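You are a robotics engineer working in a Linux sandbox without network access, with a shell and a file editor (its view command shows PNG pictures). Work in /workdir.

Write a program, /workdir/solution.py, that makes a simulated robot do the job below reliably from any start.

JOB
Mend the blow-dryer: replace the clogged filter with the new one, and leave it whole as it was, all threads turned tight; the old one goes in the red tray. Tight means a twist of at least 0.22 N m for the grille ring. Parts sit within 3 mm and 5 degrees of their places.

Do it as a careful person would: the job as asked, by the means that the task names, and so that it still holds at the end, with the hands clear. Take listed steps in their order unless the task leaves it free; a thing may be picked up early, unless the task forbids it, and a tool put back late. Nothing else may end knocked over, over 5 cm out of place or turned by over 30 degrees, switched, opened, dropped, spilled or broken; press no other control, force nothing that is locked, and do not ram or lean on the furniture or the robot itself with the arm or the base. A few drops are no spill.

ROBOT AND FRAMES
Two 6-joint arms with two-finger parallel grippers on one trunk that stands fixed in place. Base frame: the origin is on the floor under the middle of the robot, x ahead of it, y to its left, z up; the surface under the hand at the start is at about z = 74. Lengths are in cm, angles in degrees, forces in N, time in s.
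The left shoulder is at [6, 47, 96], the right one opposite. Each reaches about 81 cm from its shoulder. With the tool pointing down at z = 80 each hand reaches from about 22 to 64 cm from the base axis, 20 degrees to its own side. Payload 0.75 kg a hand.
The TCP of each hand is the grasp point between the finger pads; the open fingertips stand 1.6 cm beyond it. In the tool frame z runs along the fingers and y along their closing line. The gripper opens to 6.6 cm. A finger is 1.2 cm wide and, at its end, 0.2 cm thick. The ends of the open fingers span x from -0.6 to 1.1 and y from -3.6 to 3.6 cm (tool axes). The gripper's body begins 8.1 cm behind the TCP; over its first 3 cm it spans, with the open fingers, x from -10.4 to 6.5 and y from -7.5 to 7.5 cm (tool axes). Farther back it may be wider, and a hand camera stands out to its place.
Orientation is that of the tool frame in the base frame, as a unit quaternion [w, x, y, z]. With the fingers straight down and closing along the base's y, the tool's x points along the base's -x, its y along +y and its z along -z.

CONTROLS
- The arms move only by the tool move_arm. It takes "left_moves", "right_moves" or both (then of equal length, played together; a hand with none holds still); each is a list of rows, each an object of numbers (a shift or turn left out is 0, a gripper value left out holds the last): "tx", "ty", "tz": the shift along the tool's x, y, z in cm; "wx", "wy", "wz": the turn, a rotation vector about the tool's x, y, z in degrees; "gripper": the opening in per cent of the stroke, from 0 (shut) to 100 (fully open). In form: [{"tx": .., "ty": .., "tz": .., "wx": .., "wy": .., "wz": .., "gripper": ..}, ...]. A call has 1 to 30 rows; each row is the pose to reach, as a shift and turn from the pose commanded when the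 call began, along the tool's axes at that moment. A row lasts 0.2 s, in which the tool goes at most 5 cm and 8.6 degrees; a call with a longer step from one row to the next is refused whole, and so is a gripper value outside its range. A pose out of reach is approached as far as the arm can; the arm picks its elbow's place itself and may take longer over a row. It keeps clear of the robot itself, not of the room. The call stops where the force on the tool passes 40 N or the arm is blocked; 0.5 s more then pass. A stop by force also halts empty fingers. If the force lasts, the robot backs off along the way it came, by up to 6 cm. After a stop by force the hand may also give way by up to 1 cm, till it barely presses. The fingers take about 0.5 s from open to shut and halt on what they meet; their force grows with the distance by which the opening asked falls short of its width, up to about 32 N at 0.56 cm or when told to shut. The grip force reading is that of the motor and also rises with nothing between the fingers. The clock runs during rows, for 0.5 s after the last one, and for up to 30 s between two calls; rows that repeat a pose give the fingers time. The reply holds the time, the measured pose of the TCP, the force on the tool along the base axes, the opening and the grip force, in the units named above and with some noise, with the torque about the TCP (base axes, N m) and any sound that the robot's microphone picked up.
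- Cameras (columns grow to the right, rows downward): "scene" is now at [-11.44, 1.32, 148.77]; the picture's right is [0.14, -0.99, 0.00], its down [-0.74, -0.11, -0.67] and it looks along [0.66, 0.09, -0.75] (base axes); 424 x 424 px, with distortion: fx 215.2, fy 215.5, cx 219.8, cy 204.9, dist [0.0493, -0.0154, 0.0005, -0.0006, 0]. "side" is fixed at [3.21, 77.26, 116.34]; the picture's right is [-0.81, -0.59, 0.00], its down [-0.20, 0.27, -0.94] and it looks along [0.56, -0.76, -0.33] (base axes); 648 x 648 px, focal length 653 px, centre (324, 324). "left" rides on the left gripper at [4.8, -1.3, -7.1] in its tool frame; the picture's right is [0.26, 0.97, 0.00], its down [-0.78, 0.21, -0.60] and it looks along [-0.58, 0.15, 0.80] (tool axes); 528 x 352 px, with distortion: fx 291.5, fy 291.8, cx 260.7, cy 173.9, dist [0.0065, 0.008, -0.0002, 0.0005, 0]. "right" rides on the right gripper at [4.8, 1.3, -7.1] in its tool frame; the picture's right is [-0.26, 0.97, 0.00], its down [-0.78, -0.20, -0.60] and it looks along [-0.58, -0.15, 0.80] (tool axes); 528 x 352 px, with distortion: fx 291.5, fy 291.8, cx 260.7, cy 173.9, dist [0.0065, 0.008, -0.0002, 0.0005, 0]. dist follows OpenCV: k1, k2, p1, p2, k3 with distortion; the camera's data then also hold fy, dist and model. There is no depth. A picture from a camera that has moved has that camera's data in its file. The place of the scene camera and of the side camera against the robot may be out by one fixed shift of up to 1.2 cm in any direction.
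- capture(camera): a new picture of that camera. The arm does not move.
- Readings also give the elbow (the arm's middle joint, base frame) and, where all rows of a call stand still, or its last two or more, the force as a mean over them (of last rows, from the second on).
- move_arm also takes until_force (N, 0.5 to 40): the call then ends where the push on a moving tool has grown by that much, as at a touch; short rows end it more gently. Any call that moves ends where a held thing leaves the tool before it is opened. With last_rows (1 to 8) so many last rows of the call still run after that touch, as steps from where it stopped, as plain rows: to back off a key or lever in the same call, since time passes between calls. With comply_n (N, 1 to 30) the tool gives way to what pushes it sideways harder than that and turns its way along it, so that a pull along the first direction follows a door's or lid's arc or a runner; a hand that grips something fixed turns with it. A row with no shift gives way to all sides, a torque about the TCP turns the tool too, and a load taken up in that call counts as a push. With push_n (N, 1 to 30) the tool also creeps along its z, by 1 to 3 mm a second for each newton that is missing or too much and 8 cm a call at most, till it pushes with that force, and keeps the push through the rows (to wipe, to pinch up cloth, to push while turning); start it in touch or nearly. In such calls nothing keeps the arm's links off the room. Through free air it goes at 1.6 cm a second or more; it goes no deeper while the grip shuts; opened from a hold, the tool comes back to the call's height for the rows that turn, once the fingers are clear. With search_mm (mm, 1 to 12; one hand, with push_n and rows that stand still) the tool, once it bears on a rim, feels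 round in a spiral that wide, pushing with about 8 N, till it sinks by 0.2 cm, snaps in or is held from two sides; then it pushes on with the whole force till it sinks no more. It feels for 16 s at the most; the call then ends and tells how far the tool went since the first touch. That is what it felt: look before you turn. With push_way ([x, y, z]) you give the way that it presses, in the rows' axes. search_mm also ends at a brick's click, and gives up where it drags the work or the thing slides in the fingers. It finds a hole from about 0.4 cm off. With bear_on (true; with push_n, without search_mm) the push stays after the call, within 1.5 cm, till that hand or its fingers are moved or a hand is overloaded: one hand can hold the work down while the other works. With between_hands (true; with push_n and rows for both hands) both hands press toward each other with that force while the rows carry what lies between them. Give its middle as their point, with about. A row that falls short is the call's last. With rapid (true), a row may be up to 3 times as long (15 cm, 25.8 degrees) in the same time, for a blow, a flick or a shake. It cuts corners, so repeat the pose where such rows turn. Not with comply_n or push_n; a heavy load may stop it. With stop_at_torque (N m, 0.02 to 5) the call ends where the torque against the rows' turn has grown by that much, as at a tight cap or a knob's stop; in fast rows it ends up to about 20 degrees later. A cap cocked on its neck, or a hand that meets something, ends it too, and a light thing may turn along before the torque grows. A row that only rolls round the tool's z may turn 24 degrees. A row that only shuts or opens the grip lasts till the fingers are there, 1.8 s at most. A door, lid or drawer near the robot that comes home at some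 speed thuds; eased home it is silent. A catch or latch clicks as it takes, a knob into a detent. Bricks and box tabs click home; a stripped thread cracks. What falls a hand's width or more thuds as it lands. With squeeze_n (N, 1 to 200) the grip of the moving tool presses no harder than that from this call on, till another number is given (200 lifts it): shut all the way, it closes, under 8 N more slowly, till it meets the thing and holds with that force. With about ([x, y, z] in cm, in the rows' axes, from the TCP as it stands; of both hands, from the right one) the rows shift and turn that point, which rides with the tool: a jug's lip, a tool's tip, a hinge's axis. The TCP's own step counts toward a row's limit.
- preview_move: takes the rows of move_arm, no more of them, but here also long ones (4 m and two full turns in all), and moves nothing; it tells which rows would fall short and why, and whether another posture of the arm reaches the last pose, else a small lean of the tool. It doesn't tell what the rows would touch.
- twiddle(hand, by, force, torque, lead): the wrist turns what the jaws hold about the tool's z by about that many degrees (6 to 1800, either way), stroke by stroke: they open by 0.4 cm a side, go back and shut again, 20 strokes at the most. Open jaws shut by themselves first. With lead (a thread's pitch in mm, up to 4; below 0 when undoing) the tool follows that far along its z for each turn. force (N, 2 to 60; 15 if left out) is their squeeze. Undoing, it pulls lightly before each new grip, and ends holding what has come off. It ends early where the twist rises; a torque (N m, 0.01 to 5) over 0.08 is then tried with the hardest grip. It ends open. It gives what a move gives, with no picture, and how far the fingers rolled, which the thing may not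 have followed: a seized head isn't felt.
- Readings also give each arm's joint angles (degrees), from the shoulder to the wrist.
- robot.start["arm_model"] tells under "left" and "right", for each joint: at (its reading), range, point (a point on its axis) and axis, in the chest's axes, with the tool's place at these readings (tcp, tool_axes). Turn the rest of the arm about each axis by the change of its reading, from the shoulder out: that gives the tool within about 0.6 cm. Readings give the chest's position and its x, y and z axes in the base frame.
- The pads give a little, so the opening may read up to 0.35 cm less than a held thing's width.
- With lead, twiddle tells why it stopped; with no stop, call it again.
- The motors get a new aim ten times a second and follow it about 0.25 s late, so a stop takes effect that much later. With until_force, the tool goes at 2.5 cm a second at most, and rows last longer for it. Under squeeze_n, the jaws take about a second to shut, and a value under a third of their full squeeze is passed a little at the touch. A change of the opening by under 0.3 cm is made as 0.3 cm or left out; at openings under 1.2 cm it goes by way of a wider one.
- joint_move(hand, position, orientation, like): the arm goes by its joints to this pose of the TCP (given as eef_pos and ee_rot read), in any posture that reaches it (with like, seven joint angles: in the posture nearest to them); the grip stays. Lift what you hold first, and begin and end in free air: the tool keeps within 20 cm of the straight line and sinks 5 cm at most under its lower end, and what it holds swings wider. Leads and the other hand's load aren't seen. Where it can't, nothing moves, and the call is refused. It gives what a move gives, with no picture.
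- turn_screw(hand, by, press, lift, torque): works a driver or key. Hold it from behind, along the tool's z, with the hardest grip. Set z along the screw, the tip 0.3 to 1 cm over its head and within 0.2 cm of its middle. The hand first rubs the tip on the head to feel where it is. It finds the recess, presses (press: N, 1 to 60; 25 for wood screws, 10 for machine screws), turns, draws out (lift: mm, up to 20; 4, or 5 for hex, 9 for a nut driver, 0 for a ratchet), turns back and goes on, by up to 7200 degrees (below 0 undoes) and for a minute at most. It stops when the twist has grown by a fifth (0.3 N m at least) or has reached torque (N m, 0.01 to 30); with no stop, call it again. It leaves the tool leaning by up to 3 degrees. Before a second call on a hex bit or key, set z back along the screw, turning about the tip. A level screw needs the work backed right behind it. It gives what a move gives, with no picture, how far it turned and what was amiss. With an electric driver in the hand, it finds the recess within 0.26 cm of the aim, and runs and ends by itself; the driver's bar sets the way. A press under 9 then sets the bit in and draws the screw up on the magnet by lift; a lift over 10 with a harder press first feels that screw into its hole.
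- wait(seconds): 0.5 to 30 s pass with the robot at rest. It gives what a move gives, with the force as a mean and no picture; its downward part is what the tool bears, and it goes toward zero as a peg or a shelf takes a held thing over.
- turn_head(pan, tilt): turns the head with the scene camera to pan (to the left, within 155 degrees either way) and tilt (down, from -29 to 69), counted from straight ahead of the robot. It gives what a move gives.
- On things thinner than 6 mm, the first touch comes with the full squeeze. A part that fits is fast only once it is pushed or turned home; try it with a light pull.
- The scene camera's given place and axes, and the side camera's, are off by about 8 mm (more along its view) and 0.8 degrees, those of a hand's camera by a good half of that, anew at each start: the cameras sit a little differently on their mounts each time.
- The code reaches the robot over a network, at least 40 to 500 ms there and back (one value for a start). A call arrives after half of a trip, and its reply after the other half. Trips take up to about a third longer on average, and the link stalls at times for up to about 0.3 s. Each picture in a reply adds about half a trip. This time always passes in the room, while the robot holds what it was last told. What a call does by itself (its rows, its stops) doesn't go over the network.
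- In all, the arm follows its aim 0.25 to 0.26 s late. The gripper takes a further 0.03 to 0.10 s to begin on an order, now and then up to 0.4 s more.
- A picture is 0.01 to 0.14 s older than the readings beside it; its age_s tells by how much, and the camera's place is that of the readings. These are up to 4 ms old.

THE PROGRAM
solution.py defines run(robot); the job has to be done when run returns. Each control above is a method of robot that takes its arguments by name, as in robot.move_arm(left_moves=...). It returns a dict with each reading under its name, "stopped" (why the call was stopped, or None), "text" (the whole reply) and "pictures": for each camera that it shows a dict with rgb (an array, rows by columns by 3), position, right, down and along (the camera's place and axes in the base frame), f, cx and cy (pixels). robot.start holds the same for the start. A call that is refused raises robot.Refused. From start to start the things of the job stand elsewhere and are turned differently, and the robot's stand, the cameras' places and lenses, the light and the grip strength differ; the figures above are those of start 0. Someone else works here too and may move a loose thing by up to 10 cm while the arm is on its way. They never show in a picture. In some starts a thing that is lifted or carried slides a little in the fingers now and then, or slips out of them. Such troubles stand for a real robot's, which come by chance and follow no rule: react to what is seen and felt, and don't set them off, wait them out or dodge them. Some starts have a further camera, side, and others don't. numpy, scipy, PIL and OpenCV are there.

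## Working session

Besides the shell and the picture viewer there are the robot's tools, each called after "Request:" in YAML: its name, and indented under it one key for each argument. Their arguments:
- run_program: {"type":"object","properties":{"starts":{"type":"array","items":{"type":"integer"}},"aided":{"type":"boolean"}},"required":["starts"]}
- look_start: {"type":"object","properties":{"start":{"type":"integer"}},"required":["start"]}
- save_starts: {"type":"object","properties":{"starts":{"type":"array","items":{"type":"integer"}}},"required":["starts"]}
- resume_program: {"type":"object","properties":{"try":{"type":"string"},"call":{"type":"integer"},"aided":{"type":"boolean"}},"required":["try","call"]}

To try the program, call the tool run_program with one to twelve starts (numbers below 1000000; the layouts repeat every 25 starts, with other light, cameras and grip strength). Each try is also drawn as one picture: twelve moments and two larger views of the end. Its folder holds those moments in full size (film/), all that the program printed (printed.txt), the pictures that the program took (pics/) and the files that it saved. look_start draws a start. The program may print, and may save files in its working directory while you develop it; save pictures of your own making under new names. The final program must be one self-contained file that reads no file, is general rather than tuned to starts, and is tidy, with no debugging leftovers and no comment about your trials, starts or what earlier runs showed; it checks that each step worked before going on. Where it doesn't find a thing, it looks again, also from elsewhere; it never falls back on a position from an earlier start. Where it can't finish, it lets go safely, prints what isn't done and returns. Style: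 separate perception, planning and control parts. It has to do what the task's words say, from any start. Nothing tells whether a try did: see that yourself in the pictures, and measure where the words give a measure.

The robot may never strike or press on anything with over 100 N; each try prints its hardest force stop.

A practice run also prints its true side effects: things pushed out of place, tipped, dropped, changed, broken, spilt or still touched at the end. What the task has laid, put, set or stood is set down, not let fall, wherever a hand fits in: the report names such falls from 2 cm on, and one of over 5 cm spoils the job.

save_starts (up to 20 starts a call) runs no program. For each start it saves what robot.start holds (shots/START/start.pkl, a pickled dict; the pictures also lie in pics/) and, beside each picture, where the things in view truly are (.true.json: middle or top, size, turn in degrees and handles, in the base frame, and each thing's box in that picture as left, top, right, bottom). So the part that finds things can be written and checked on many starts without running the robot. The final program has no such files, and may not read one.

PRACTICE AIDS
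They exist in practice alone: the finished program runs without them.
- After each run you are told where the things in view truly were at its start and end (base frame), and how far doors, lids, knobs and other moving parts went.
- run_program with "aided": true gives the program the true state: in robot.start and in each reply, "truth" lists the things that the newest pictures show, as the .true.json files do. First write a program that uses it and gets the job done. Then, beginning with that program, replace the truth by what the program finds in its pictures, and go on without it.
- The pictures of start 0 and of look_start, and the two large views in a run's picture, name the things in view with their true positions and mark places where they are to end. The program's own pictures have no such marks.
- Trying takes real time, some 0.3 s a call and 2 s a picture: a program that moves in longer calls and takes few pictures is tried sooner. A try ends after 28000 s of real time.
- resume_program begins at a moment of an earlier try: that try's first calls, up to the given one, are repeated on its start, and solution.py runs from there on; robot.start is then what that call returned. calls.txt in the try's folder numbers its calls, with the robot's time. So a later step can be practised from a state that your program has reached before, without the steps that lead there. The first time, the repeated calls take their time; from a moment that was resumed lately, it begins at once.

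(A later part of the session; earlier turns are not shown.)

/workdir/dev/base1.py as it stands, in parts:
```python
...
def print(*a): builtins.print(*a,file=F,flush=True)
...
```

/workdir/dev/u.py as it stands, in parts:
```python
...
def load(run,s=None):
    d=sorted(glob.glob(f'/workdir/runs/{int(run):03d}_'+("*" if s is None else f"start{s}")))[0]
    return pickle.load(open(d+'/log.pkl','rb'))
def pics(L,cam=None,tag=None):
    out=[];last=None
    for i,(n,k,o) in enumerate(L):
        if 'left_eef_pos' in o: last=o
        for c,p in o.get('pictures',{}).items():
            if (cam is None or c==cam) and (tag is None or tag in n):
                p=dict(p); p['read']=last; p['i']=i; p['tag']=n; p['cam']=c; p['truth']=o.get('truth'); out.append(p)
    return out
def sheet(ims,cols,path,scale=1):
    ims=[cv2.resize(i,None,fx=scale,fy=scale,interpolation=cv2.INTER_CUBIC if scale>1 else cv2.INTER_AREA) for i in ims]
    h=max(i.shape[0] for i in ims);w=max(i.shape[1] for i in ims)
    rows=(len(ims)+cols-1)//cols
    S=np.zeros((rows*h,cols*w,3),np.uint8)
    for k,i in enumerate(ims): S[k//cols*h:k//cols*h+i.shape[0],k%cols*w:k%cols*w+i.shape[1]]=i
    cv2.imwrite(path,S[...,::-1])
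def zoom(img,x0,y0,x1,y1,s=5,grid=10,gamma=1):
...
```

```bash
cd /workdir/dev; cat > /tmp/v.py <<'E'
import sys; sys.path.insert(0,'/workdir/dev')
from u import *
L=load(6); P=pics(L,'left')
print([(i,p['tag']) for i,p in enumerate(P)])
sheet([P[i]['rgb'] for i in (6,8,9,10,14,15,16,17,18)],3,'/workdir/tmp/a.png')
sheet([P[i]['rgb'] for i in (20,24,25,26,27,28,30,34,35,36,37,38)],3,'/workdir/tmp/b.png')
E
python /tmp/v.py
```

```text
[(0, 'start'), (1, 'capture:view'), (2, 'capture:view'), (3, 'capture:lift'), (4, 'capture:view'), (5, 'capture:lift'), (6, 'capture:view'), (7, 'capture:lift'), (8, 'capture:ringup'), (9, 'capture:ringup'), (10, 'capture:ringup'), (11, 'capture:carrygrille ring'), (12, 'capture:lowgrille ring'), (13, 'capture:putgrille ring'), (14, 'capture:tablegrille ring'), (15, 'capture:tablegrille ring'), (16, 'capture:grille'), (17, 'capture:grille'), (18, 'capture:grille'), (19, 'capture:grilleup'), (20, 'capture:grilleup'), (21, 'capture:carryblack grille'), (22, 'capture:lowblack grille'), (23, 'capture:putblack grille'), (24, 'capture:tableblack grille'), (25, 'capture:tableblack grille'), (26, 'capture:old'), (27, 'capture:old'), (28, 'capture:old'), (29, 'capture:oldup'), (30, 'capture:oldup'), (31, 'capture:carryclogged filter'), (32, 'capture:lowclogged filter'), (33, 'capture:putclogged filter'), (34, 'capture:tableclogged filter'), (35, 'capture:tableclogged filter'), (36, 'capture:empty'), (37, 'capture:empty'), (38, 'capture:empty')]
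```

View /workdir/tmp/a.png

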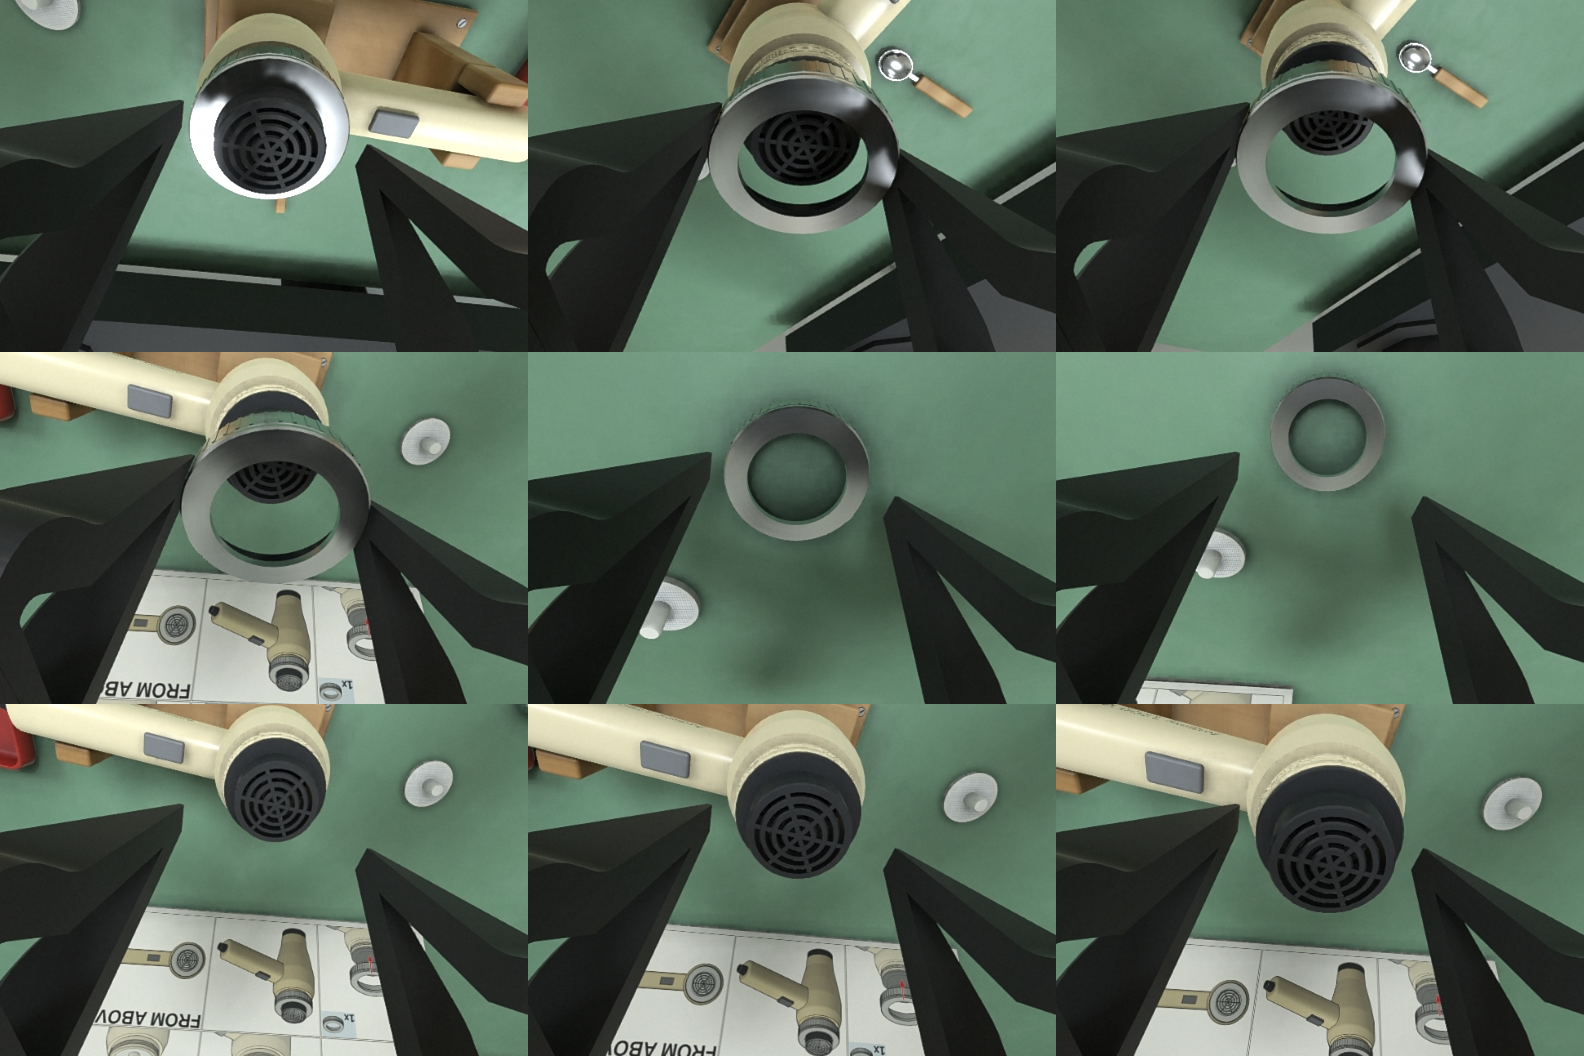

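View /workdir/tmp/b.png

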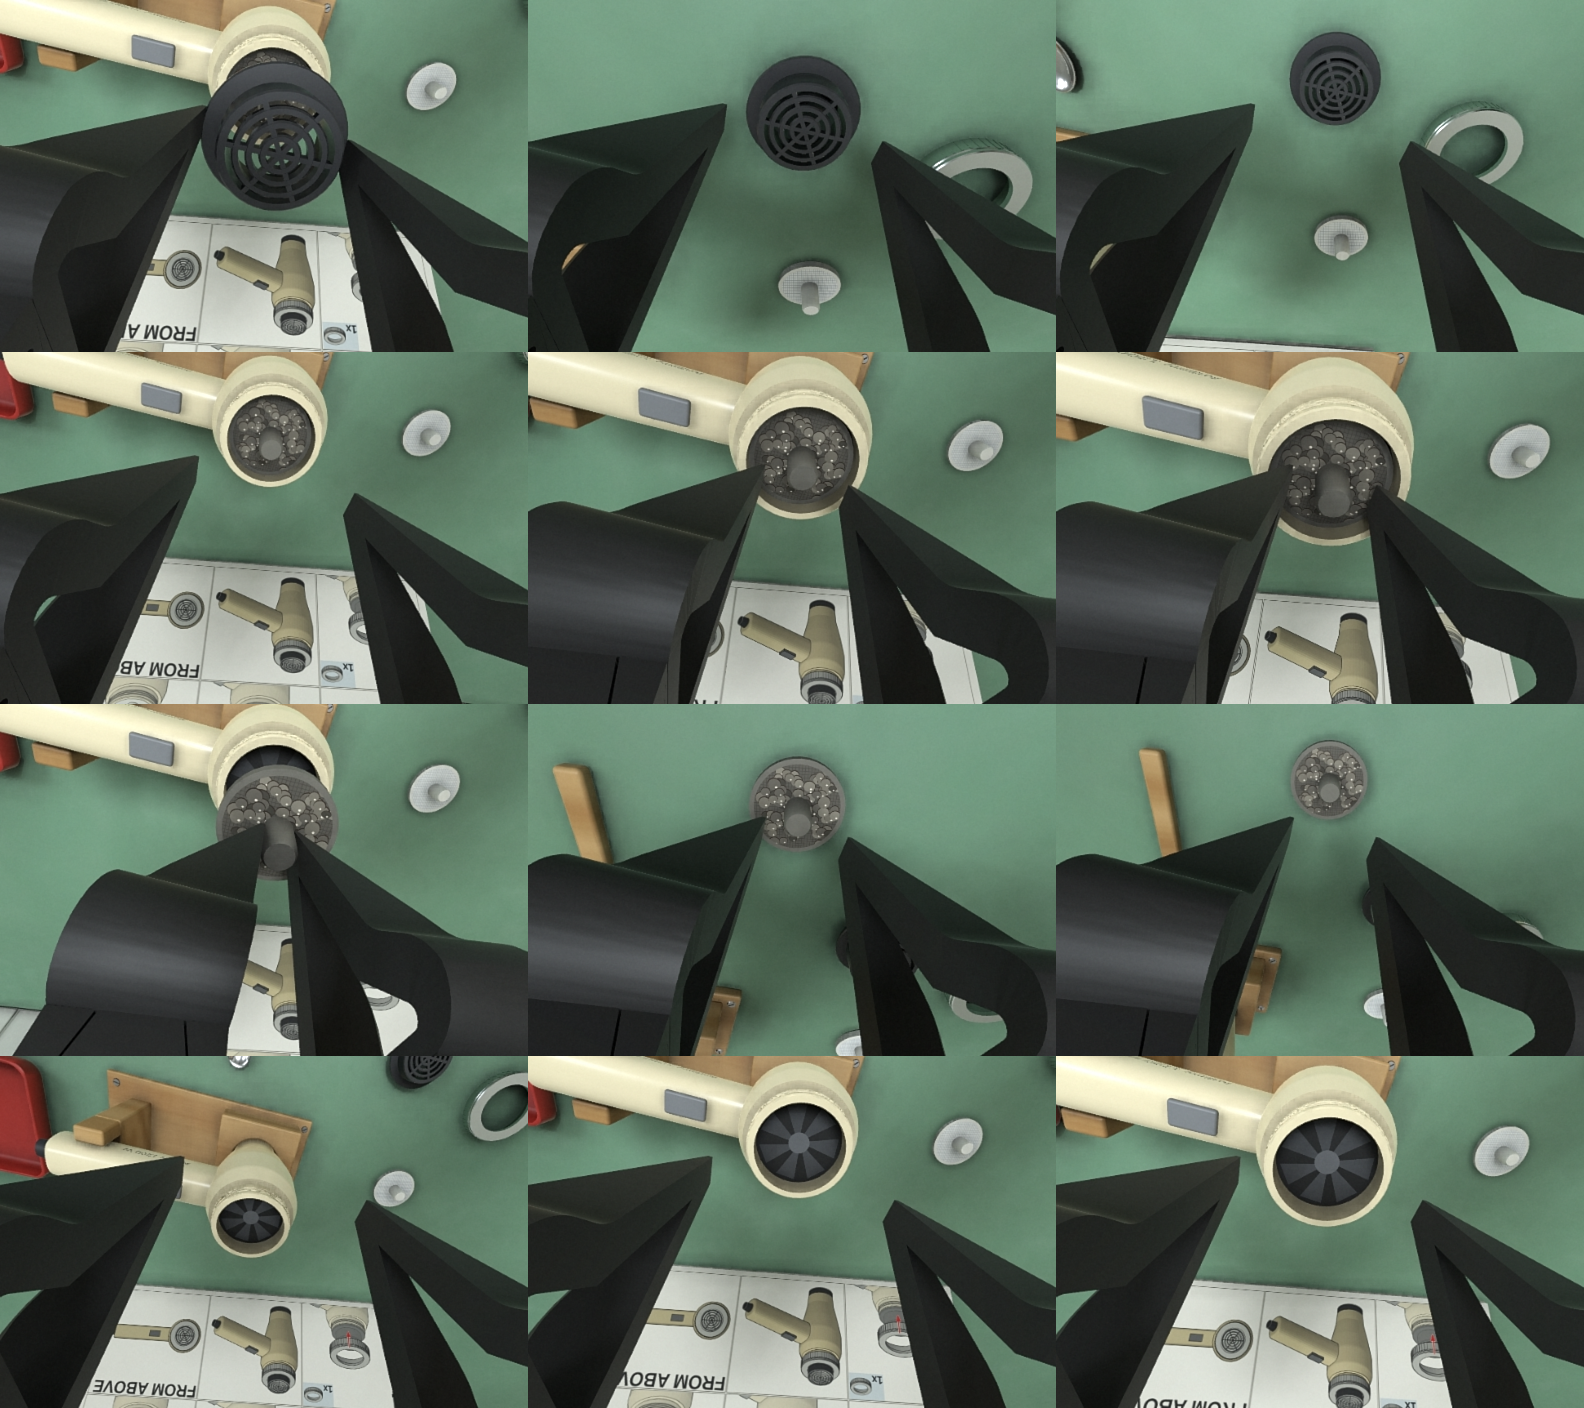

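```bash
cd /workdir/dev; cat > /tmp/v.py <<'E'
import sys; sys.path.insert(0,'/workdir/dev')
from u import *
L=load(6); P=pics(L,'left'); S=pics(L,'side')
sheet([zoom(P[i]['rgb'],170,y,370,y+200,3,20,g) for i,y,g in ((38,0,1),(36,40,1),(28,10,.8),(18,20,.5),(24,10,.5),(14,20,1))],3,'/workdir/tmp/a.png')
sheet([zoom(p['rgb'],275,260,365,370,5,10,.8) for p in S],3,'/workdir/tmp/b.png')
for i in (14,24,34,38): print(i,[(t['name'],t['centre'],t.get('size'),t.get('foot_top_z'),t['yaw'],t['tilt']) for t in P[i]['truth']])
E
python /tmp/v.py
```

```text
Traceback (most recent call last):
  File "/tmp/v.py", line 6, in <module>
    for i in (14,24,34,38): print(i,[(t['name'],t['centre'],t.get('size'),t.get('foot_top_z'),t['yaw'],t['tilt']) for t in P[i]['truth']])
                                                ~^^^^^^^^^^
KeyError: 'centre'
```

View /workdir/tmp/a.png

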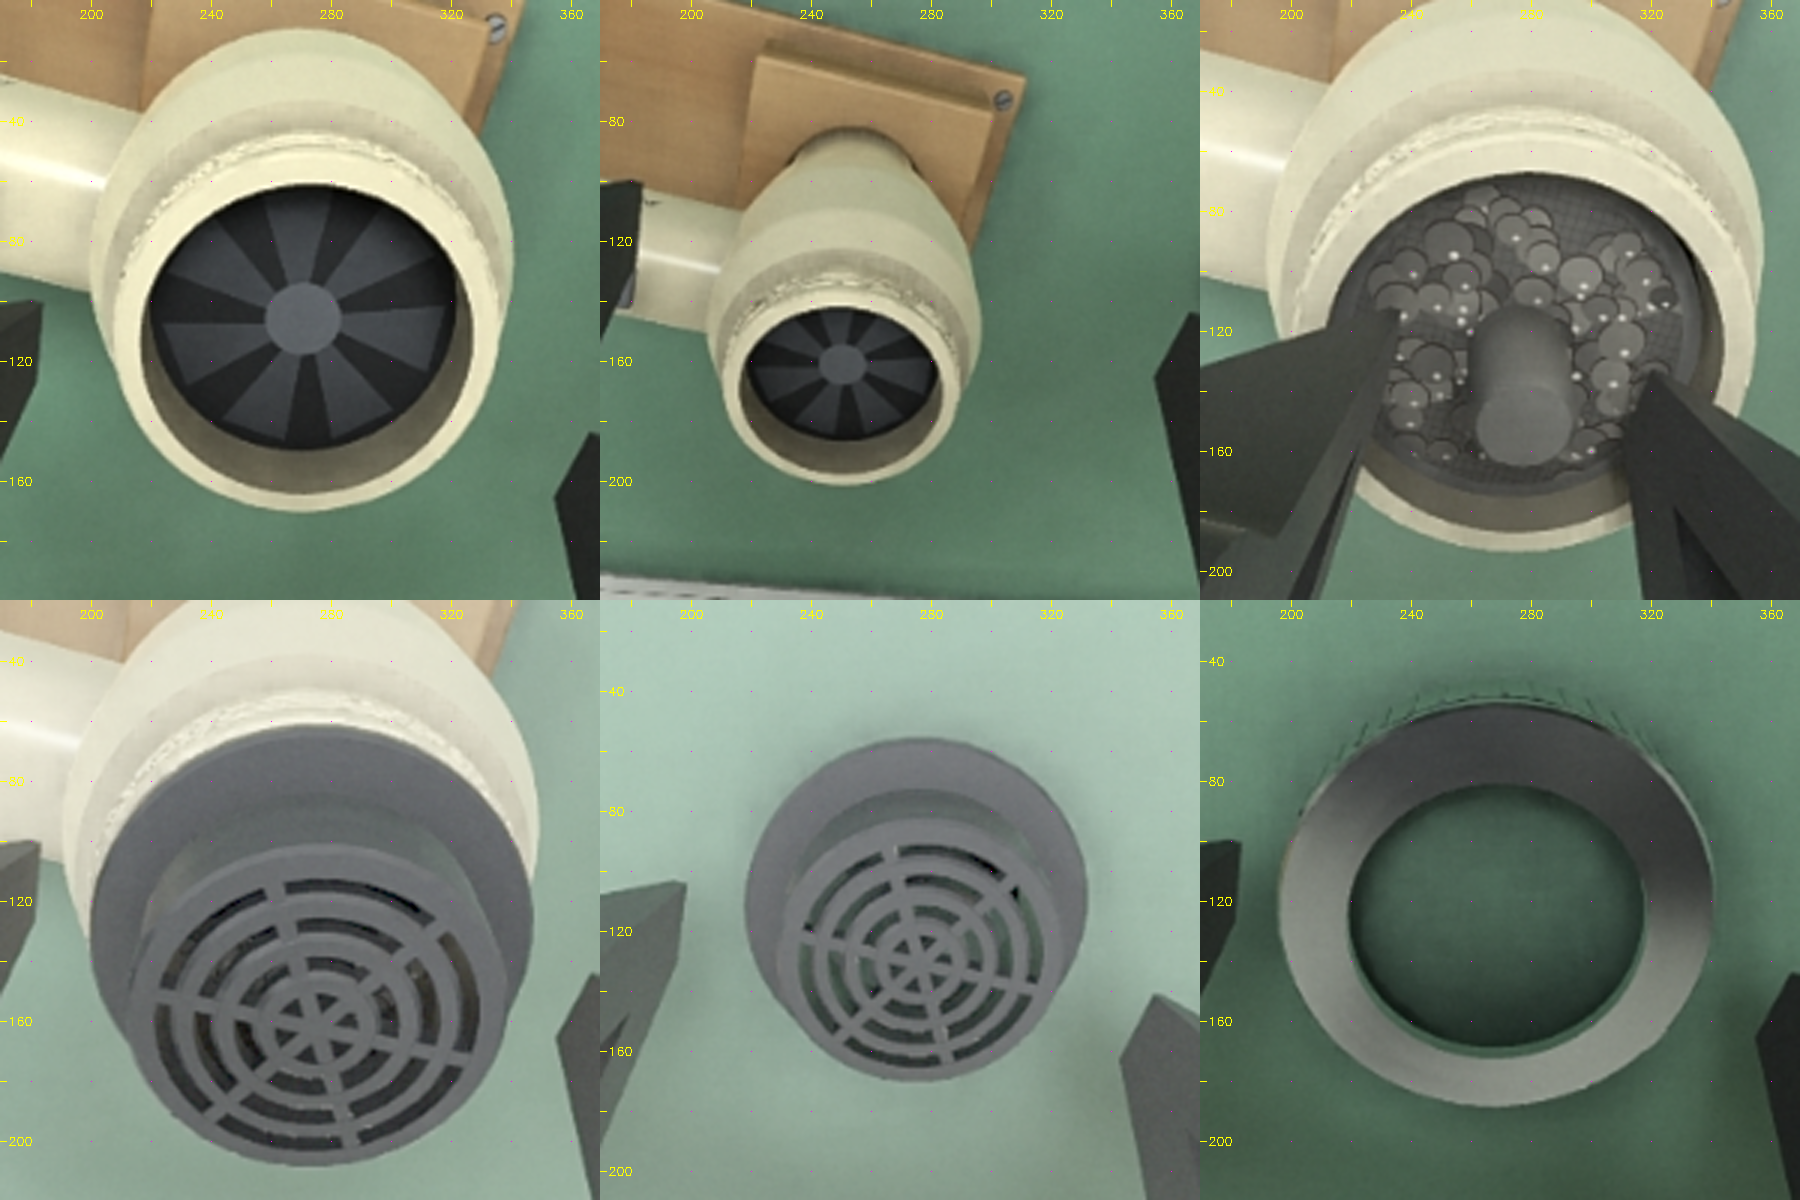

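View /workdir/tmp/b.png

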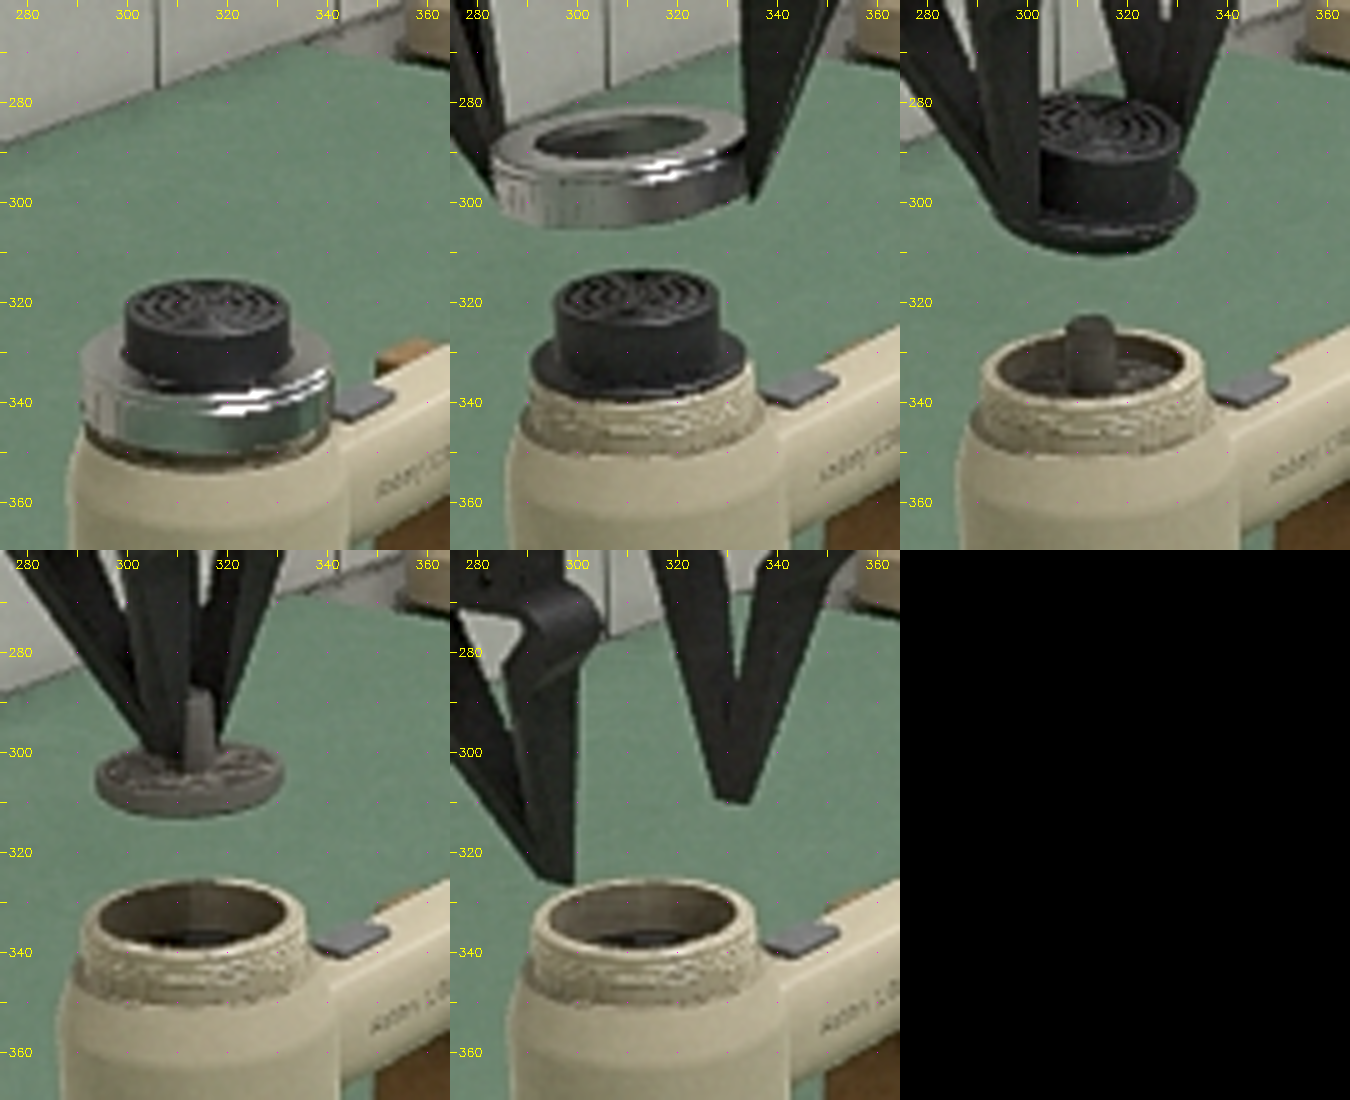

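```bash
cd /workdir/dev; cat e2.py; cat e3.py; cat j1.py; cat > /tmp/v.py <<'E'
import sys; sys.path.insert(0,'/workdir/dev')
from u import *
L=load(6); P=pics(L,'left'); S=pics(L,'side')
for i in (14,24,34,38): print(i,[(t['name'],t.get('centre'),t.get('size'),t.get('foot_top_z'),t.get('yaw'),t.get('tilt')) for t in P[i]['truth']])
print(P[38]['truth'])
E
python /tmp/v.py
```

```text
def run(robot):
    b=Bot(robot); a=Arm(b,'left'); rng=np.random.default_rng(0)
    try:
        H=T([45,14,96],DOWN); a.go(H); q0=a.qc.copy()
        for i in range(8):
            b.call('wait',seconds=1.5); print('wait',a.q-q0,a.M[:3,3]-H[:3,3],a.g('mean force'))
        offs=[rng.choice([-1,1],6)*np.array([2,2,2,3,3,3]) for i in range(5)]
        amp=np.array([1.,2,-2,1,1.5,1])
        for name,seq in (('none',[]),('hold',[0]*15),('d1',[(-1)**i*(1-i/20) for i in range(20)]),('d2',[(-1)**(i//2)*(1-i//2/12) for i in range(24)]),('d3',[(-1)**(i//3)*(1-i//3/8)*.7 for i in range(24)])):
            for o in offs:
                a.go(a.K.fk(q0+o)); a.play(a.line(H)+[a.K.fk(q0+amp*k) for k in seq]+[H]); print(name,np.sign(o),a.q-q0,a.M[:3,3]-H[:3,3],a.g('contact_force'))
        for j in (0,1,2,4):
            out=[]
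            for d in (.3,.6,.9,1.2,1.5,1.5,1.5,1.2,.9,.6,.3,0,-.3,-.6,-.9,-1.2,-1.2,-1.2,-.9,-.6,-.3,0,0):
                a.play([a.K.fk(q0+np.eye(6)[j]*d)]); out.append(np.r_[d,a.q-q0,a.g('contact_force'),a.g('wrist_torque')])
            print('stairs',j); print(np.array(out))
    finally: save()
def run(robot):
    b=Bot(robot); a=Hand(b,'left')
    try:
        b.truth={t['name']:t for t in robot.start['truth']}; c=np.array(b.truth['grille ring']['centre']); O=T([c[0],c[1],74]); lay=station(SP)
        x,sd,r=fit_mount('left',[(View(robot.start['pictures']['left']),6.59)]); a.mt=mount('left',x); print(x,sd,r)
        a.to(T(c+[-5,3,11],DOWN),it=1); a.look(O,lay,big=True)
        R=Rz(-90)@DOWN
        a.to(T(c+[0,0,6],R),it=2); a.look(O,lay)
        a.to(T(c+[0,0,3],R),it=4); a.look(O,lay)
        a.to(T(c+[0,0,1.1],R),it=4,step=.7); a.look(O,lay); a.say('down')
        a.grip(0); a.play([a.C]*2); a.look(O,lay); b.cap('side'); a.say('grip')
        for i in range(3):
            a.play([a.C@T(R=Rz(-3*k)) for k in (1,2)]); a.say('turn')
        for i in range(5):
            a.play([a.C@T(R=Rz(-8*k)) for k in (1,2,3,4,5)]); a.say('turn')
        a.look(O,lay); b.cap('side'); a.say('end'); print(b.last['text'])
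    finally: save()
import sys,json; sys.path.insert(0,'dev')
from u import *; from geo import *
np.set_printoptions(precision=2,suppress=True,linewidth=170,sign=' ',floatmode='fixed')
L=load(3); K=Kin(L[0][2],'left'); qc=K.read(L[0][2]); C=K.fk(qc); q0=qc
for n,k,o in L[1:]:
    if not n.startswith('move'): continue
    C=C@rowT(k['left_moves'][-1]); q1=K.ik(C,qc); q=K.read(o); print(np.clip(q1-qc,-9,9),np.clip(q-q0,-9,9),q-q1,K.fk(q)[:3,3]-o['left_eef_pos']); qc=q1;q0=q
14 [('new filter', [48.6, 36.4, 75.2], [4.4, 4.4, 2.4], [74.0, 76.4], -75.0, 0), ('black grille', [48.5, 20.3, 89.4], [5.2, 5.2, 2.4], [88.1, 90.7], -91.0, 2), ('grille ring', [38.3, 42.1, 74.7], [6.0, 6.0, 1.4], [74.0, 75.4], -17.0, 0), ('scrap', None, [13.4, 10.4], None, -90.0, None), ('cream dryer housing', [48.1, 14.5, 82.1], [17.9, 6.8, 13.7], [74.9, 89.2], -91.0, 2), ('wood-handled spoon', [35.1, 16.0, 74.4], [2.4, 11.4, 0.9], [74.0, 74.9], -82.0, 0), ('red tray', [50.1, -8.0, 75.3], [14.0, 11.0, 2.6], [74.0, 76.6], -90.0, 0), ('leaflet', [78.6, 26.3, 87.3], [42.0, 19.3, 26.5], [74.0, 100.5], -82.0, 0)]
24 [('new filter', [48.6, 36.4, 75.2], [4.4, 4.4, 2.4], [74.0, 76.4], -75.0, 0), ('black grille', [36.1, 32.4, 75.2], [5.2, 5.2, 2.4], [74.0, 76.4], -90.0, 0), ('grille ring', [38.3, 42.1, 74.7], [6.0, 6.0, 1.4], [74.0, 75.4], -17.0, 0), ('clogged filter', [48.4, 20.2, 88.7], [4.4, 4.4, 2.4], [87.4, 90.0], -91.0, 2), ('scrap', None, [13.4, 10.4], None, -90.0, None), ('wood-handled spoon', [35.1, 16.0, 74.4], [2.4, 11.4, 0.9], [74.0, 74.9], -82.0, 0), ('cream dryer housing', [48.1, 14.5, 82.1], [17.9, 6.8, 13.7], [74.9, 89.2], -91.0, 2), ('red tray', [50.1, -8.0, 75.3], [14.0, 11.0, 2.6], [74.0, 76.6], -90.0, 0), ('leaflet', [78.6, 26.3, 87.3], [42.0, 19.3, 26.5], [74.0, 100.5], -82.0, 0)]
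34 [('new filter', [48.6, 36.4, 75.2], [4.4, 4.4, 2.4], [74.0, 76.4], -75.0, 0), ('black grille', [36.1, 32.4, 75.2], [5.2, 5.2, 2.4], [74.0, 76.4], -90.0, 0), ('grille ring', [38.3, 42.1, 74.7], [6.0, 6.0, 1.4], [74.0, 75.4], -17.0, 0), ('clogged filter', [28.9, 25.1, 75.2], [4.4, 4.4, 2.4], [74.0, 76.4], -79.0, 0), ('scrap', None, [13.4, 10.4], None, -90.0, None), ('wood-handled spoon', [35.1, 16.0, 74.4], [2.4, 11.4, 0.9], [74.0, 74.9], -82.0, 0), ('cream dryer housing', [48.1, 14.5, 82.1], [17.9, 6.8, 13.7], [75.0, 89.1], -91.0, 2), ('red tray', [50.1, -8.0, 75.3], [14.0, 11.0, 2.6], [74.0, 76.6], -90.0, 0)]
38 [('new filter', [48.6, 36.4, 75.2], [4.4, 4.4, 2.4], [74.0, 76.4], -75.0, 0), ('black grille', [36.1, 32.4, 75.2], [5.2, 5.2, 2.4], [74.0, 76.4], -90.0, 0), ('grille ring', [38.3, 42.1, 74.7], [6.0, 6.0, 1.4], [74.0, 75.4], -17.0, 0), ('clogged filter', [28.9, 25.1, 75.2], [4.4, 4.4, 2.4], [74.0, 76.4], -79.0, 0), ('scrap', None, [13.4, 10.4], None, -90.0, None), ('cream dryer housing', [48.1, 14.5, 82.1], [17.9, 6.8, 13.7], [75.0, 89.1], -91.0, 2), ('wood-handled spoon', [35.1, 16.0, 74.4], [2.4, 11.4, 0.9], [74.0, 74.9], -82.0, 0), ('leaflet', [78.6, 26.3, 87.3], [42.0, 19.3, 26.5], [74.0, 100.5], -82.0, 0), ('red tray', [50.1, -8.0, 75.3], [14.0, 11.0, 2.6], [74.0, 76.6], -90.0, 0)]
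[{'name': 'new filter', 'centre': [48.6, 36.4, 75.2], 'size': [4.4, 4.4, 2.4], 'yaw': -75.0, 'tilt': 0, 'foot_top_z': [74.0, 76.4]}, {'name': 'black grille', 'centre': [36.1, 32.4, 75.2], 'size': [5.2, 5.2, 2.4], 'yaw': -90.0, 'tilt': 0, 'foot_top_z': [74.0, 76.4]}, {'name': 'grille ring', 'centre': [38.3, 42.1, 74.7], 'size': [6.0, 6.0, 1.4], 'yaw': -17.0, 'tilt': 0, 'foot_top_z': [74.0, 75.4]}, {'name': 'clogged filter', 'centre': [28.9, 25.1, 75.2], 'size': [4.4, 4.4, 2.4], 'yaw': -79.0, 'tilt': 0, 'foot_top_z': [74.0, 76.4]}, {'name': 'scrap', 'top': [50.1, -8.0, 74.4], 'size': [13.4, 10.4], 'yaw': -90.0}, {'name': 'cream dryer housing', 'centre': [48.1, 14.5, 82.1], 'size': [17.9, 6.8, 13.7], 'yaw': -91.0, 'tilt': 2, 'foot_top_z': [75.0, 89.1]}, {'name': 'wood-handled spoon', 'centre': [35.1, 16.0, 74.4], 'size': [2.4, 11.4, 0.9], 'yaw': -82.0, 'tilt': 0, 'foot_top_z': [74.0, 74.9]}, {'name': 'leaflet', 'centre': [78.6, 26.3, 87.3], 'size': [42.0, 19.3, 26.5], 'yaw': -82.0, 'tilt': 0, 'foot_top_z': [74.0, 100.5]}, {'name': 'red tray', 'centre': [50.1, -8.0, 75.3], 'size': [14.0, 11.0, 2.6], 'yaw': -90.0, 'tilt': 0, 'foot_top_z': [74.0, 76.6]}]
```

```bash
cd /workdir; cat runs/004_start1/printed.txt | cut -c1-150 | head -140
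```

```text
wait [ 0.16 -0.42  0.01  0.17  0.54  0.33] [-0.27 -0.03  0.37] [-5.59, 4.22, -1.02]
wait [ 0.15 -0.37 -0.09  0.16  0.53  0.33] [-0.24 -0.04  0.38] [-4.44, 3.68, -0.63]
wait [ 0.15 -0.4  -0.07  0.17  0.44  0.33] [-0.22 -0.06  0.39] [-3.94, 3.12, -0.59]
wait [ 0.13 -0.33 -0.16  0.16  0.46  0.32] [-0.19 -0.07  0.38] [-3.43, 2.53, -0.19]
wait [ 0.12 -0.3  -0.19  0.18  0.44  0.32] [-0.17 -0.07  0.37] [-2.79, 2.3, 0.01]
wait [ 0.08 -0.26 -0.22  0.17  0.43  0.3 ] [-0.13 -0.06  0.35] [-2.21, 1.67, 0.0]
wait [ 0.08 -0.21 -0.27  0.14  0.43  0.3 ] [-0.11 -0.06  0.33] [-2.27, 1.9, 0.07]
wait [ 0.07 -0.19 -0.27  0.14  0.41  0.3 ] [-0.1  -0.06  0.31] [-2.15, 1.73, 0.06]
none [ 1  1  1 -1 -1 -1] [ 0.29  1.77 -0.38  0.02  0.25 -0.02] [-0.14 -0.23 -1.38] [-1.9, 0.5, -2.9]
none [-1 -1 -1  1  1  1] [-0.32  0.29 -1.07  0.46  0.54  0.21] [ 0.25 -0.05  0.3 ] [1.5, -0.9, 2.2]
none [1 1 1 1 1 1] [-0.01  1.86  0.04  0.15  0.56 -0.  ] [-0.21  0.12 -1.67] [-0.2, 1.3, -1.6]
none [ 1  1 -1  1  1 -1] [ 0.1   1.84 -0.68  0.16  0.73 -0.32] [-0.1  -0.1  -1.28] [6.8, -5.5, 1.4]
none [-1  1  1 -1  1  1] [-0.26  1.81 -0.07 -0.05  0.64  0.1 ] [-0.01  0.33 -1.57] [0.5, 0.7, -2.2]
hold [ 1  1  1 -1 -1 -1] [ 0.2   1.67  0.02 -0.02  0.24 -0.11] [-0.2  -0.06 -1.5 ] [-0.3, -0.8, -2.4]
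hold [-1 -1 -1  1  1  1] [-0.05 -0.3   0.21  0.08 -0.1   0.13] [-0.02  0.04  0.16] [-0.1, 0.2, 0.8]
hold [1 1 1 1 1 1] [ 0.03  1.79 -0.08  0.25  0.33  0.22] [-0.16 -0.02 -1.55] [0.3, -1.6, -1.7]
hold [ 1  1 -1  1  1 -1] [ 0.17  1.68 -0.35  0.19  0.04 -0.19] [-0.06 -0.23 -1.32] [3.8, -3.5, 0.7]
hold [-1  1  1 -1  1  1] [-0.14  1.55  0.52 -0.01  0.33  0.21] [-0.18  0.32 -1.64] [0.8, -0.3, -1.8]
d1 [ 1  1  1 -1 -1 -1] [-0.12  1.28 -0.19  0.19  0.15 -0.  ] [ 0.04  0.02 -1.04] [1.9, -2.3, -0.2]
d1 [-1 -1 -1  1  1  1] [-0.14  0.69 -0.08 -0.05  0.22  0.1 ] [ 0.06  0.14 -0.57] [1.7, -0.3, 0.9]
d1 [1 1 1 1 1 1] [-0.23  1.31  0.    0.24  0.19 -0.  ] [ 0.02  0.14 -1.17] [-1.3, 0.9, -1.9]
d1 [ 1  1 -1  1  1 -1] [-0.15  1.42 -0.2   0.05  0.4  -0.07] [ 0.01  0.14 -1.16] [-1.1, 1.4, -2.0]
d1 [-1  1  1 -1  1  1] [-0.07  1.28 -0.29  0.09  0.34  0.12] [ 0.01  0.03 -0.99] [6.7, -4.3, 1.5]
d2 [ 1  1  1 -1 -1 -1] [-0.03  0.54 -0.17  0.09  0.04  0.1 ] [ 0.03 -0.03 -0.39] [1.1, -2.2, 0.3]
d2 [-1 -1 -1  1  1  1] [-0.25  0.87  0.27  0.32  0.    0.03] [-0.02  0.16 -0.91] [-1.0, 0.8, -2.7]
d2 [1 1 1 1 1 1] [-0.15  0.85 -0.22  0.24  0.04  0.03] [ 0.08 -0.   -0.64] [1.5, -1.7, 1.0]
d2 [ 1  1 -1  1  1 -1] [-0.13  0.98 -0.29  0.19  0.32 -0.01] [ 0.03  0.04 -0.72] [1.8, -2.2, 0.9]
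d2 [-1  1  1 -1  1  1] [-0.2   1.   -0.08  0.37 -0.06 -0.06] [ 0.07  0.01 -0.85] [1.0, -0.8, -0.6]
d3 [ 1  1  1 -1 -1 -1] [-0.14  1.05 -0.3   0.32  0.42  0.03] [-0.02  0.03 -0.78] [1.9, -1.2, 0.3]
d3 [-1 -1 -1  1  1  1] [-0.05  1.1  -0.2   0.06  0.33  0.2 ] [-0.02  0.05 -0.87] [-1.7, 2.2, -1.9]
d3 [1 1 1 1 1 1] [-0.24  0.78  0.09  0.29  0.13  0.04] [ 0.    0.14 -0.74] [0.5, -0.4, -0.3]
d3 [ 1  1 -1  1  1 -1] [-0.12  0.67 -0.26  0.06  0.27 -0.06] [ 0.06  0.06 -0.46] [0.9, -0.4, 0.1]
d3 [-1  1  1 -1  1  1] [-0.09  0.87 -0.08  0.19  0.11  0.01] [-0.    0.02 -0.73] [0.5, -0.4, -0.4]
stairs 0
[[ 0.3  -0.02  0.86 -0.09  0.18  0.13 -0.07  2.6  -2.    0.4   0.06  0.07 -0.01]
 [ 0.6   0.3   0.84 -0.1   0.18  0.1  -0.08  2.   -0.9   0.6   0.07  0.09  0.01]
 [ 0.9   0.58  0.82 -0.06  0.19 -0.05 -0.06  3.5  -2.4   1.6   0.07  0.13 -0.01]
 [ 1.2   0.82  0.81 -0.05  0.16 -0.05  0.01  3.8  -1.6   1.1   0.02  0.05  0.  ]
 [ 1.5   1.17  0.79  0.07  0.18 -0.31  0.01  4.8  -3.3   1.4   0.08  0.15  0.01]
 [ 1.5   1.18  0.78  0.11  0.19 -0.36  0.01  4.5  -3.9   1.2   0.13  0.11  0.04]
 [ 1.5   1.2   0.79  0.12  0.16 -0.34  0.02  4.2  -3.3   1.2   0.12  0.13 -0.01]
 [ 1.2   1.21  0.79  0.02  0.2   0.15 -0.02 -3.8   3.3  -2.8  -0.1  -0.09  0.01]
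 [ 0.9   0.93  0.78  0.01  0.19  0.22 -0.1   0.8  -0.9   0.6   0.03  0.08 -0.02]
 [ 0.6   0.66  0.77 -0.03  0.2   0.2  -0.07  0.8   0.2   0.    0.05  0.03  0.03]
 [ 0.3   0.34  0.77 -0.03  0.17  0.19 -0.17  0.2  -0.8   0.3   0.    0.08  0.  ]
 [ 0.    0.04  0.77 -0.05  0.16  0.17 -0.2   1.5  -1.5   0.1   0.11  0.14  0.08]
 [-0.3  -0.23  0.75 -0.01  0.18  0.02 -0.17  3.6  -2.5   1.7   0.12  0.11  0.01]
 [-0.6  -0.66  0.79 -0.08  0.16  0.03 -0.31  1.2  -2.6   0.2   0.07  0.08  0.01]
 [-0.9  -0.86  0.76 -0.01  0.16  0.01 -0.3   3.   -1.6   0.5   0.03  0.09  0.02]
 [-1.2  -1.14  0.76 -0.01  0.16  0.01 -0.31  3.4  -3.1   1.3   0.08  0.12 -0.01]
 [-1.2  -1.15  0.74  0.02  0.16 -0.   -0.32  1.6  -2.1   0.1   0.09  0.1  -0.01]
 [-1.2  -1.16  0.71  0.05  0.17 -0.05 -0.28  1.3  -3.3   0.9   0.09  0.07 -0.03]
 [-0.9  -1.16  0.71  0.04  0.16 -0.05 -0.11  2.5  -2.    0.3   0.09  0.02  0.  ]
 [-0.6  -0.91  0.74 -0.3   0.18  0.41 -0.06 -4.2   3.   -1.9  -0.05 -0.13  0.  ]
 [-0.3  -0.64  0.7  -0.08  0.15 -0.04 -0.09  4.3  -3.3   2.1   0.09  0.12 -0.02]
 [ 0.   -0.35  0.69 -0.14  0.17  0.36 -0.07 -4.7   2.7  -2.4  -0.12 -0.12 -0.01]
 [ 0.   -0.34  0.68 -0.15  0.18  0.36 -0.06 -3.4   3.6  -1.7  -0.09 -0.09  0.  ]]
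stairs 1
[[ 0.3  -0.32  0.68 -0.19  0.14  0.33 -0.09  0.5   0.4  -0.5   0.1   0.14 -0.01]
 [ 0.6  -0.3   0.69 -0.21  0.16  0.   -0.09  2.2  -2.    2.    0.02  0.1   0.02]
 [ 0.9  -0.29  0.69 -0.18  0.13  0.03 -0.08 -1.1   1.2   0.5   0.   -0.02 -0.04]
 [ 1.2  -0.27  0.71 -0.19  0.15  0.   -0.08 -0.9   0.2   0.1   0.06  0.06 -0.01]
 [ 1.5  -0.27  1.31 -0.19  0.15  0.22 -0.08 -5.8   4.6  -1.4  -0.1  -0.06  0.03]
 [ 1.5  -0.26  1.34 -0.25  0.15  0.25 -0.08 -5.9   4.7  -0.9  -0.09 -0.12 -0.04]
 [ 1.5  -0.27  1.36 -0.29  0.18  0.24 -0.08 -4.6   4.5  -1.3  -0.1  -0.12 -0.05]
 [ 1.2  -0.27  1.36 -0.3   0.18  0.23 -0.08  1.3  -1.5   1.2   0.09  0.12 -0.01]
 [ 0.9  -0.26  1.36 -0.29  0.16  0.14 -0.07 -2.    2.6  -1.2  -0.05 -0.06  0.  ]
 [ 0.6  -0.26  1.38 -0.59  0.18  0.64 -0.08 -4.2   3.   -1.9  -0.08 -0.1   0.03]
 [ 0.3  -0.26  1.36 -0.5   0.18  0.36 -0.08  3.2  -2.8   1.2   0.07  0.09  0.01]
 [ 0.   -0.25  1.36 -0.49  0.18  0.37 -0.01  2.7  -2.9  -1.1  -0.03  0.05 -0.03]
 [-0.3  -0.25  1.3  -0.18  0.19  0.02  0.03  7.3  -5.7   1.1   0.09  0.11  0.01]
 [-0.6  -0.23  1.29 -0.17  0.18  0.08 -0.    0.7   0.7  -2.   -0.11 -0.1  -0.01]
 [-0.9  -0.22  1.21 -0.27  0.19  0.34  0.    5.9  -4.5  -0.6   0.06  0.08  0.  ]
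 [-1.2  -0.25  0.94 -0.16  0.16  0.12 -0.01  1.2  -0.4  -3.   -0.09 -0.12 -0.02]
 [-1.2  -0.25  0.92 -0.2   0.16  0.19 -0.01  1.3  -0.3  -2.6  -0.12 -0.1  -0.03]
 [-1.2  -0.2   0.87 -0.22  0.18  0.21  0.01  1.9  -1.7  -3.   -0.11 -0.08 -0.02]
 [-0.9  -0.2   0.85 -0.24  0.18  0.22  0.01  4.1  -3.7   0.    0.08  0.08  0.  ]
 [-0.6  -0.19  0.83 -0.19  0.18  0.22  0.01 -2.1   1.9  -1.7  -0.08 -0.08 -0.04]
 [-0.3  -0.2   0.84 -0.29  0.18  0.38  0.01 -1.1   1.4  -1.5   0.01  0.07 -0.02]
 [ 0.   -0.19  0.8  -0.28  0.16 -0.06  0.01 -0.5   0.6  -0.9  -0.08 -0.06  0.03]
 [ 0.   -0.19  0.81 -0.31  0.16  0.18  0.01 -2.3   1.3  -1.9  -0.11 -0.13 -0.01]]
stairs 2
[[ 0.3  -0.19  0.8  -0.31  0.16  0.19  0.01  1.8  -0.6   0.9   0.    0.02  0.02]
 [ 0.6  -0.2   0.77  0.04  0.18  0.14  0.01 -0.2  -0.3  -0.8  -0.06 -0.08  0.01]
 [ 0.9  -0.21  0.79  0.43  0.19  0.05  0.01  3.4  -3.1   1.8   0.12  0.11 -0.01]
 [ 1.2  -0.19  0.79  0.84  0.16 -0.06  0.01  2.9  -3.5   0.4   0.04  0.04 -0.03]
 [ 1.5  -0.2   0.77  1.09  0.15 -0.06  0.01  3.5  -2.6   1.6   0.04  0.08 -0.03]
 [ 1.5  -0.2   0.76  1.1   0.15 -0.05  0.01  0.5  -0.7   0.9  -0.04 -0.09 -0.03]
 [ 1.5  -0.18  0.76  1.11  0.13 -0.05  0.02  1.6  -1.   -0.2  -0.03 -0.07 -0.01]
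 [ 1.2  -0.18  0.79  0.69  0.16  0.42  0.02 -4.6   4.5  -2.   -0.11 -0.13  0.01]
 [ 0.9  -0.18  0.77  0.67  0.16  0.31  0.02  0.4  -0.4  -0.3   0.05  0.16 -0.01]
 [ 0.6  -0.16  0.78  0.24  0.12  0.45  0.03 -4.7   2.9  -1.   -0.14 -0.11  0.01]
 [ 0.3  -0.17  0.76  0.22  0.15  0.43  0.02 -1.6   1.7  -0.7   0.04  0.04 -0.01]
 [ 0.   -0.18  0.8  -0.37  0.16  0.44  0.02 -0.6   0.7  -0.1   0.05  0.1   0.  ]
 [-0.3  -0.17  0.79 -0.39  0.14  0.35  0.02 -2.5   0.4   0.2   0.03  0.07 -0.02]
 [-0.6  -0.15  0.77 -0.78  0.18  0.36  0.03 -4.4   3.2  -1.8  -0.08 -0.05  0.02]
 [-0.9  -0.18  0.78 -1.12  0.16  0.38  0.02 -4.9   3.5  -2.6  -0.06 -0.07 -0.01]
 [-1.2  -0.17  0.8  -1.31  0.17  0.38  0.02 -1.7   2.2  -1.6   0.    0.03  0.08]
 [-1.2  -0.17  0.82 -1.38  0.17  0.41  0.02 -2.5   2.3  -1.2  -0.01  0.    0.01]
 [-1.2  -0.17  0.81 -1.41  0.17  0.41  0.02 -3.5   3.3  -1.4  -0.05 -0.04  0.  ]
 [-0.9  -0.17  0.76 -1.33  0.14  0.19  0.02  4.2  -3.4   1.1   0.09  0.13  0.  ]
 [-0.6  -0.17  0.77 -1.2   0.14  0.22  0.02  3.2  -4.1   2.2   0.06  0.07 -0.01]
 [-0.3  -0.18  0.76 -0.73  0.15  0.11  0.02  4.3  -3.3   1.6   0.07  0.05  0.  ]
 [ 0.   -0.18  0.74 -0.5   0.18  0.11  0.02  5.   -2.9   2.5   0.04  0.06  0.  ]
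 [ 0.   -0.18  0.75 -0.5   0.18  0.1   0.02  2.9  -2.4   0.9   0.06  0.06  0.  ]]
stairs 4
[[ 0.3  -0.16  0.71 -0.39  0.15  0.05  0.02  4.7  -2.8   0.4  -0.03 -0.06  0.03]
 [ 0.6  -0.18  0.71 -0.33  0.09  0.74  0.02 -0.4   2.6  -0.7  -0.07 -0.14 -0.01]
 [ 0.9  -0.17  0.72 -0.35  0.06  0.82  0.02  2.   -0.9  -0.1  -0.04 -0.07  0.03]
 [ 1.2  -0.18  0.71 -0.26  0.06  0.8   0.02  4.5  -3.3   1.6   0.01  0.06 -0.04]
 [ 1.5  -0.17  0.72 -0.21  0.1   1.4   0.02 -1.3   0.8  -1.6  -0.08 -0.08 -0.01]
 [ 1.5  -0.17  0.72 -0.23  0.1   1.47  0.02 -1.3   1.   -1.1  -0.07 -0.1   0.02]
 [ 1.5  -0.17  0.73 -0.27  0.09  1.55  0.02 -2.    1.3  -1.7  -0.09 -0.08  0.03]
 [ 1.2  -0.16  0.7  -0.27  0.08  1.24  0.03  2.8  -3.5   2.5   0.06  0.07  0.  ]
 [ 0.9  -0.15  0.69 -0.25  0.05  1.16  0.03 -0.1   0.3   0.2  -0.03  0.08 -0.04]
 [ 0.6  -0.16  0.7  -0.21  0.09  0.71  0.03  3.1  -2.4   0.4   0.08  0.17  0.01]
 [ 0.3  -0.16  0.73 -0.26  0.1   0.74  0.03 -2.8   1.3  -1.1   0.04  0.02  0.04]
 [ 0.   -0.16  0.71 -0.28  0.1   0.43  0.03  0.1  -0.9   0.3   0.07  0.07  0.  ]
 [-0.3  -0.18  0.7  -0.27  0.13  0.27  0.02 -0.1   0.   -0.1   0.05  0.09 -0.04]
 [-0.6  -0.16  0.7  -0.29  0.11  0.24  0.03 -3.1   2.5  -1.    0.06  0.1  -0.01]
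 [-0.9  -0.18  0.66 -0.1   0.14 -0.97  0.02  5.3  -3.8   1.4   0.09  0.1   0.  ]
 [-1.2  -0.19  0.67 -0.11  0.17 -1.    0.01 -0.1   0.2   0.4  -0.02  0.02 -0.01]
 [-1.2  -0.18  0.66 -0.12  0.17 -1.    0.02 -0.5   0.5   0.   -0.05  0.01  0.01]
 [-1.2  -0.18  0.66 -0.12  0.17 -1.    0.02 -0.4   0.6  -0.7   0.02  0.01 -0.02]
 [-0.9  -0.18  0.66 -0.12  0.17 -1.    0.02  3.8  -2.8   0.8   0.04  0.09  0.01]
 [-0.6  -0.14  0.66 -0.11  0.09 -0.97  0.03  2.6  -2.1  -0.2  -0.04 -0.06  0.03]
 [-0.3  -0.14  0.67 -0.11  0.09 -0.09  0.03 -3.    1.5  -2.   -0.09 -0.09 -0.01]
 [ 0.   -0.13  0.67 -0.19  0.07  0.04  0.04  1.8  -1.7   0.7   0.04  0.05 -0.02]
 [ 0.   -0.13  0.68 -0.18  0.07  0.04  0.04  2.3  -0.8   0.6   0.03  0.   -0.06]]
```

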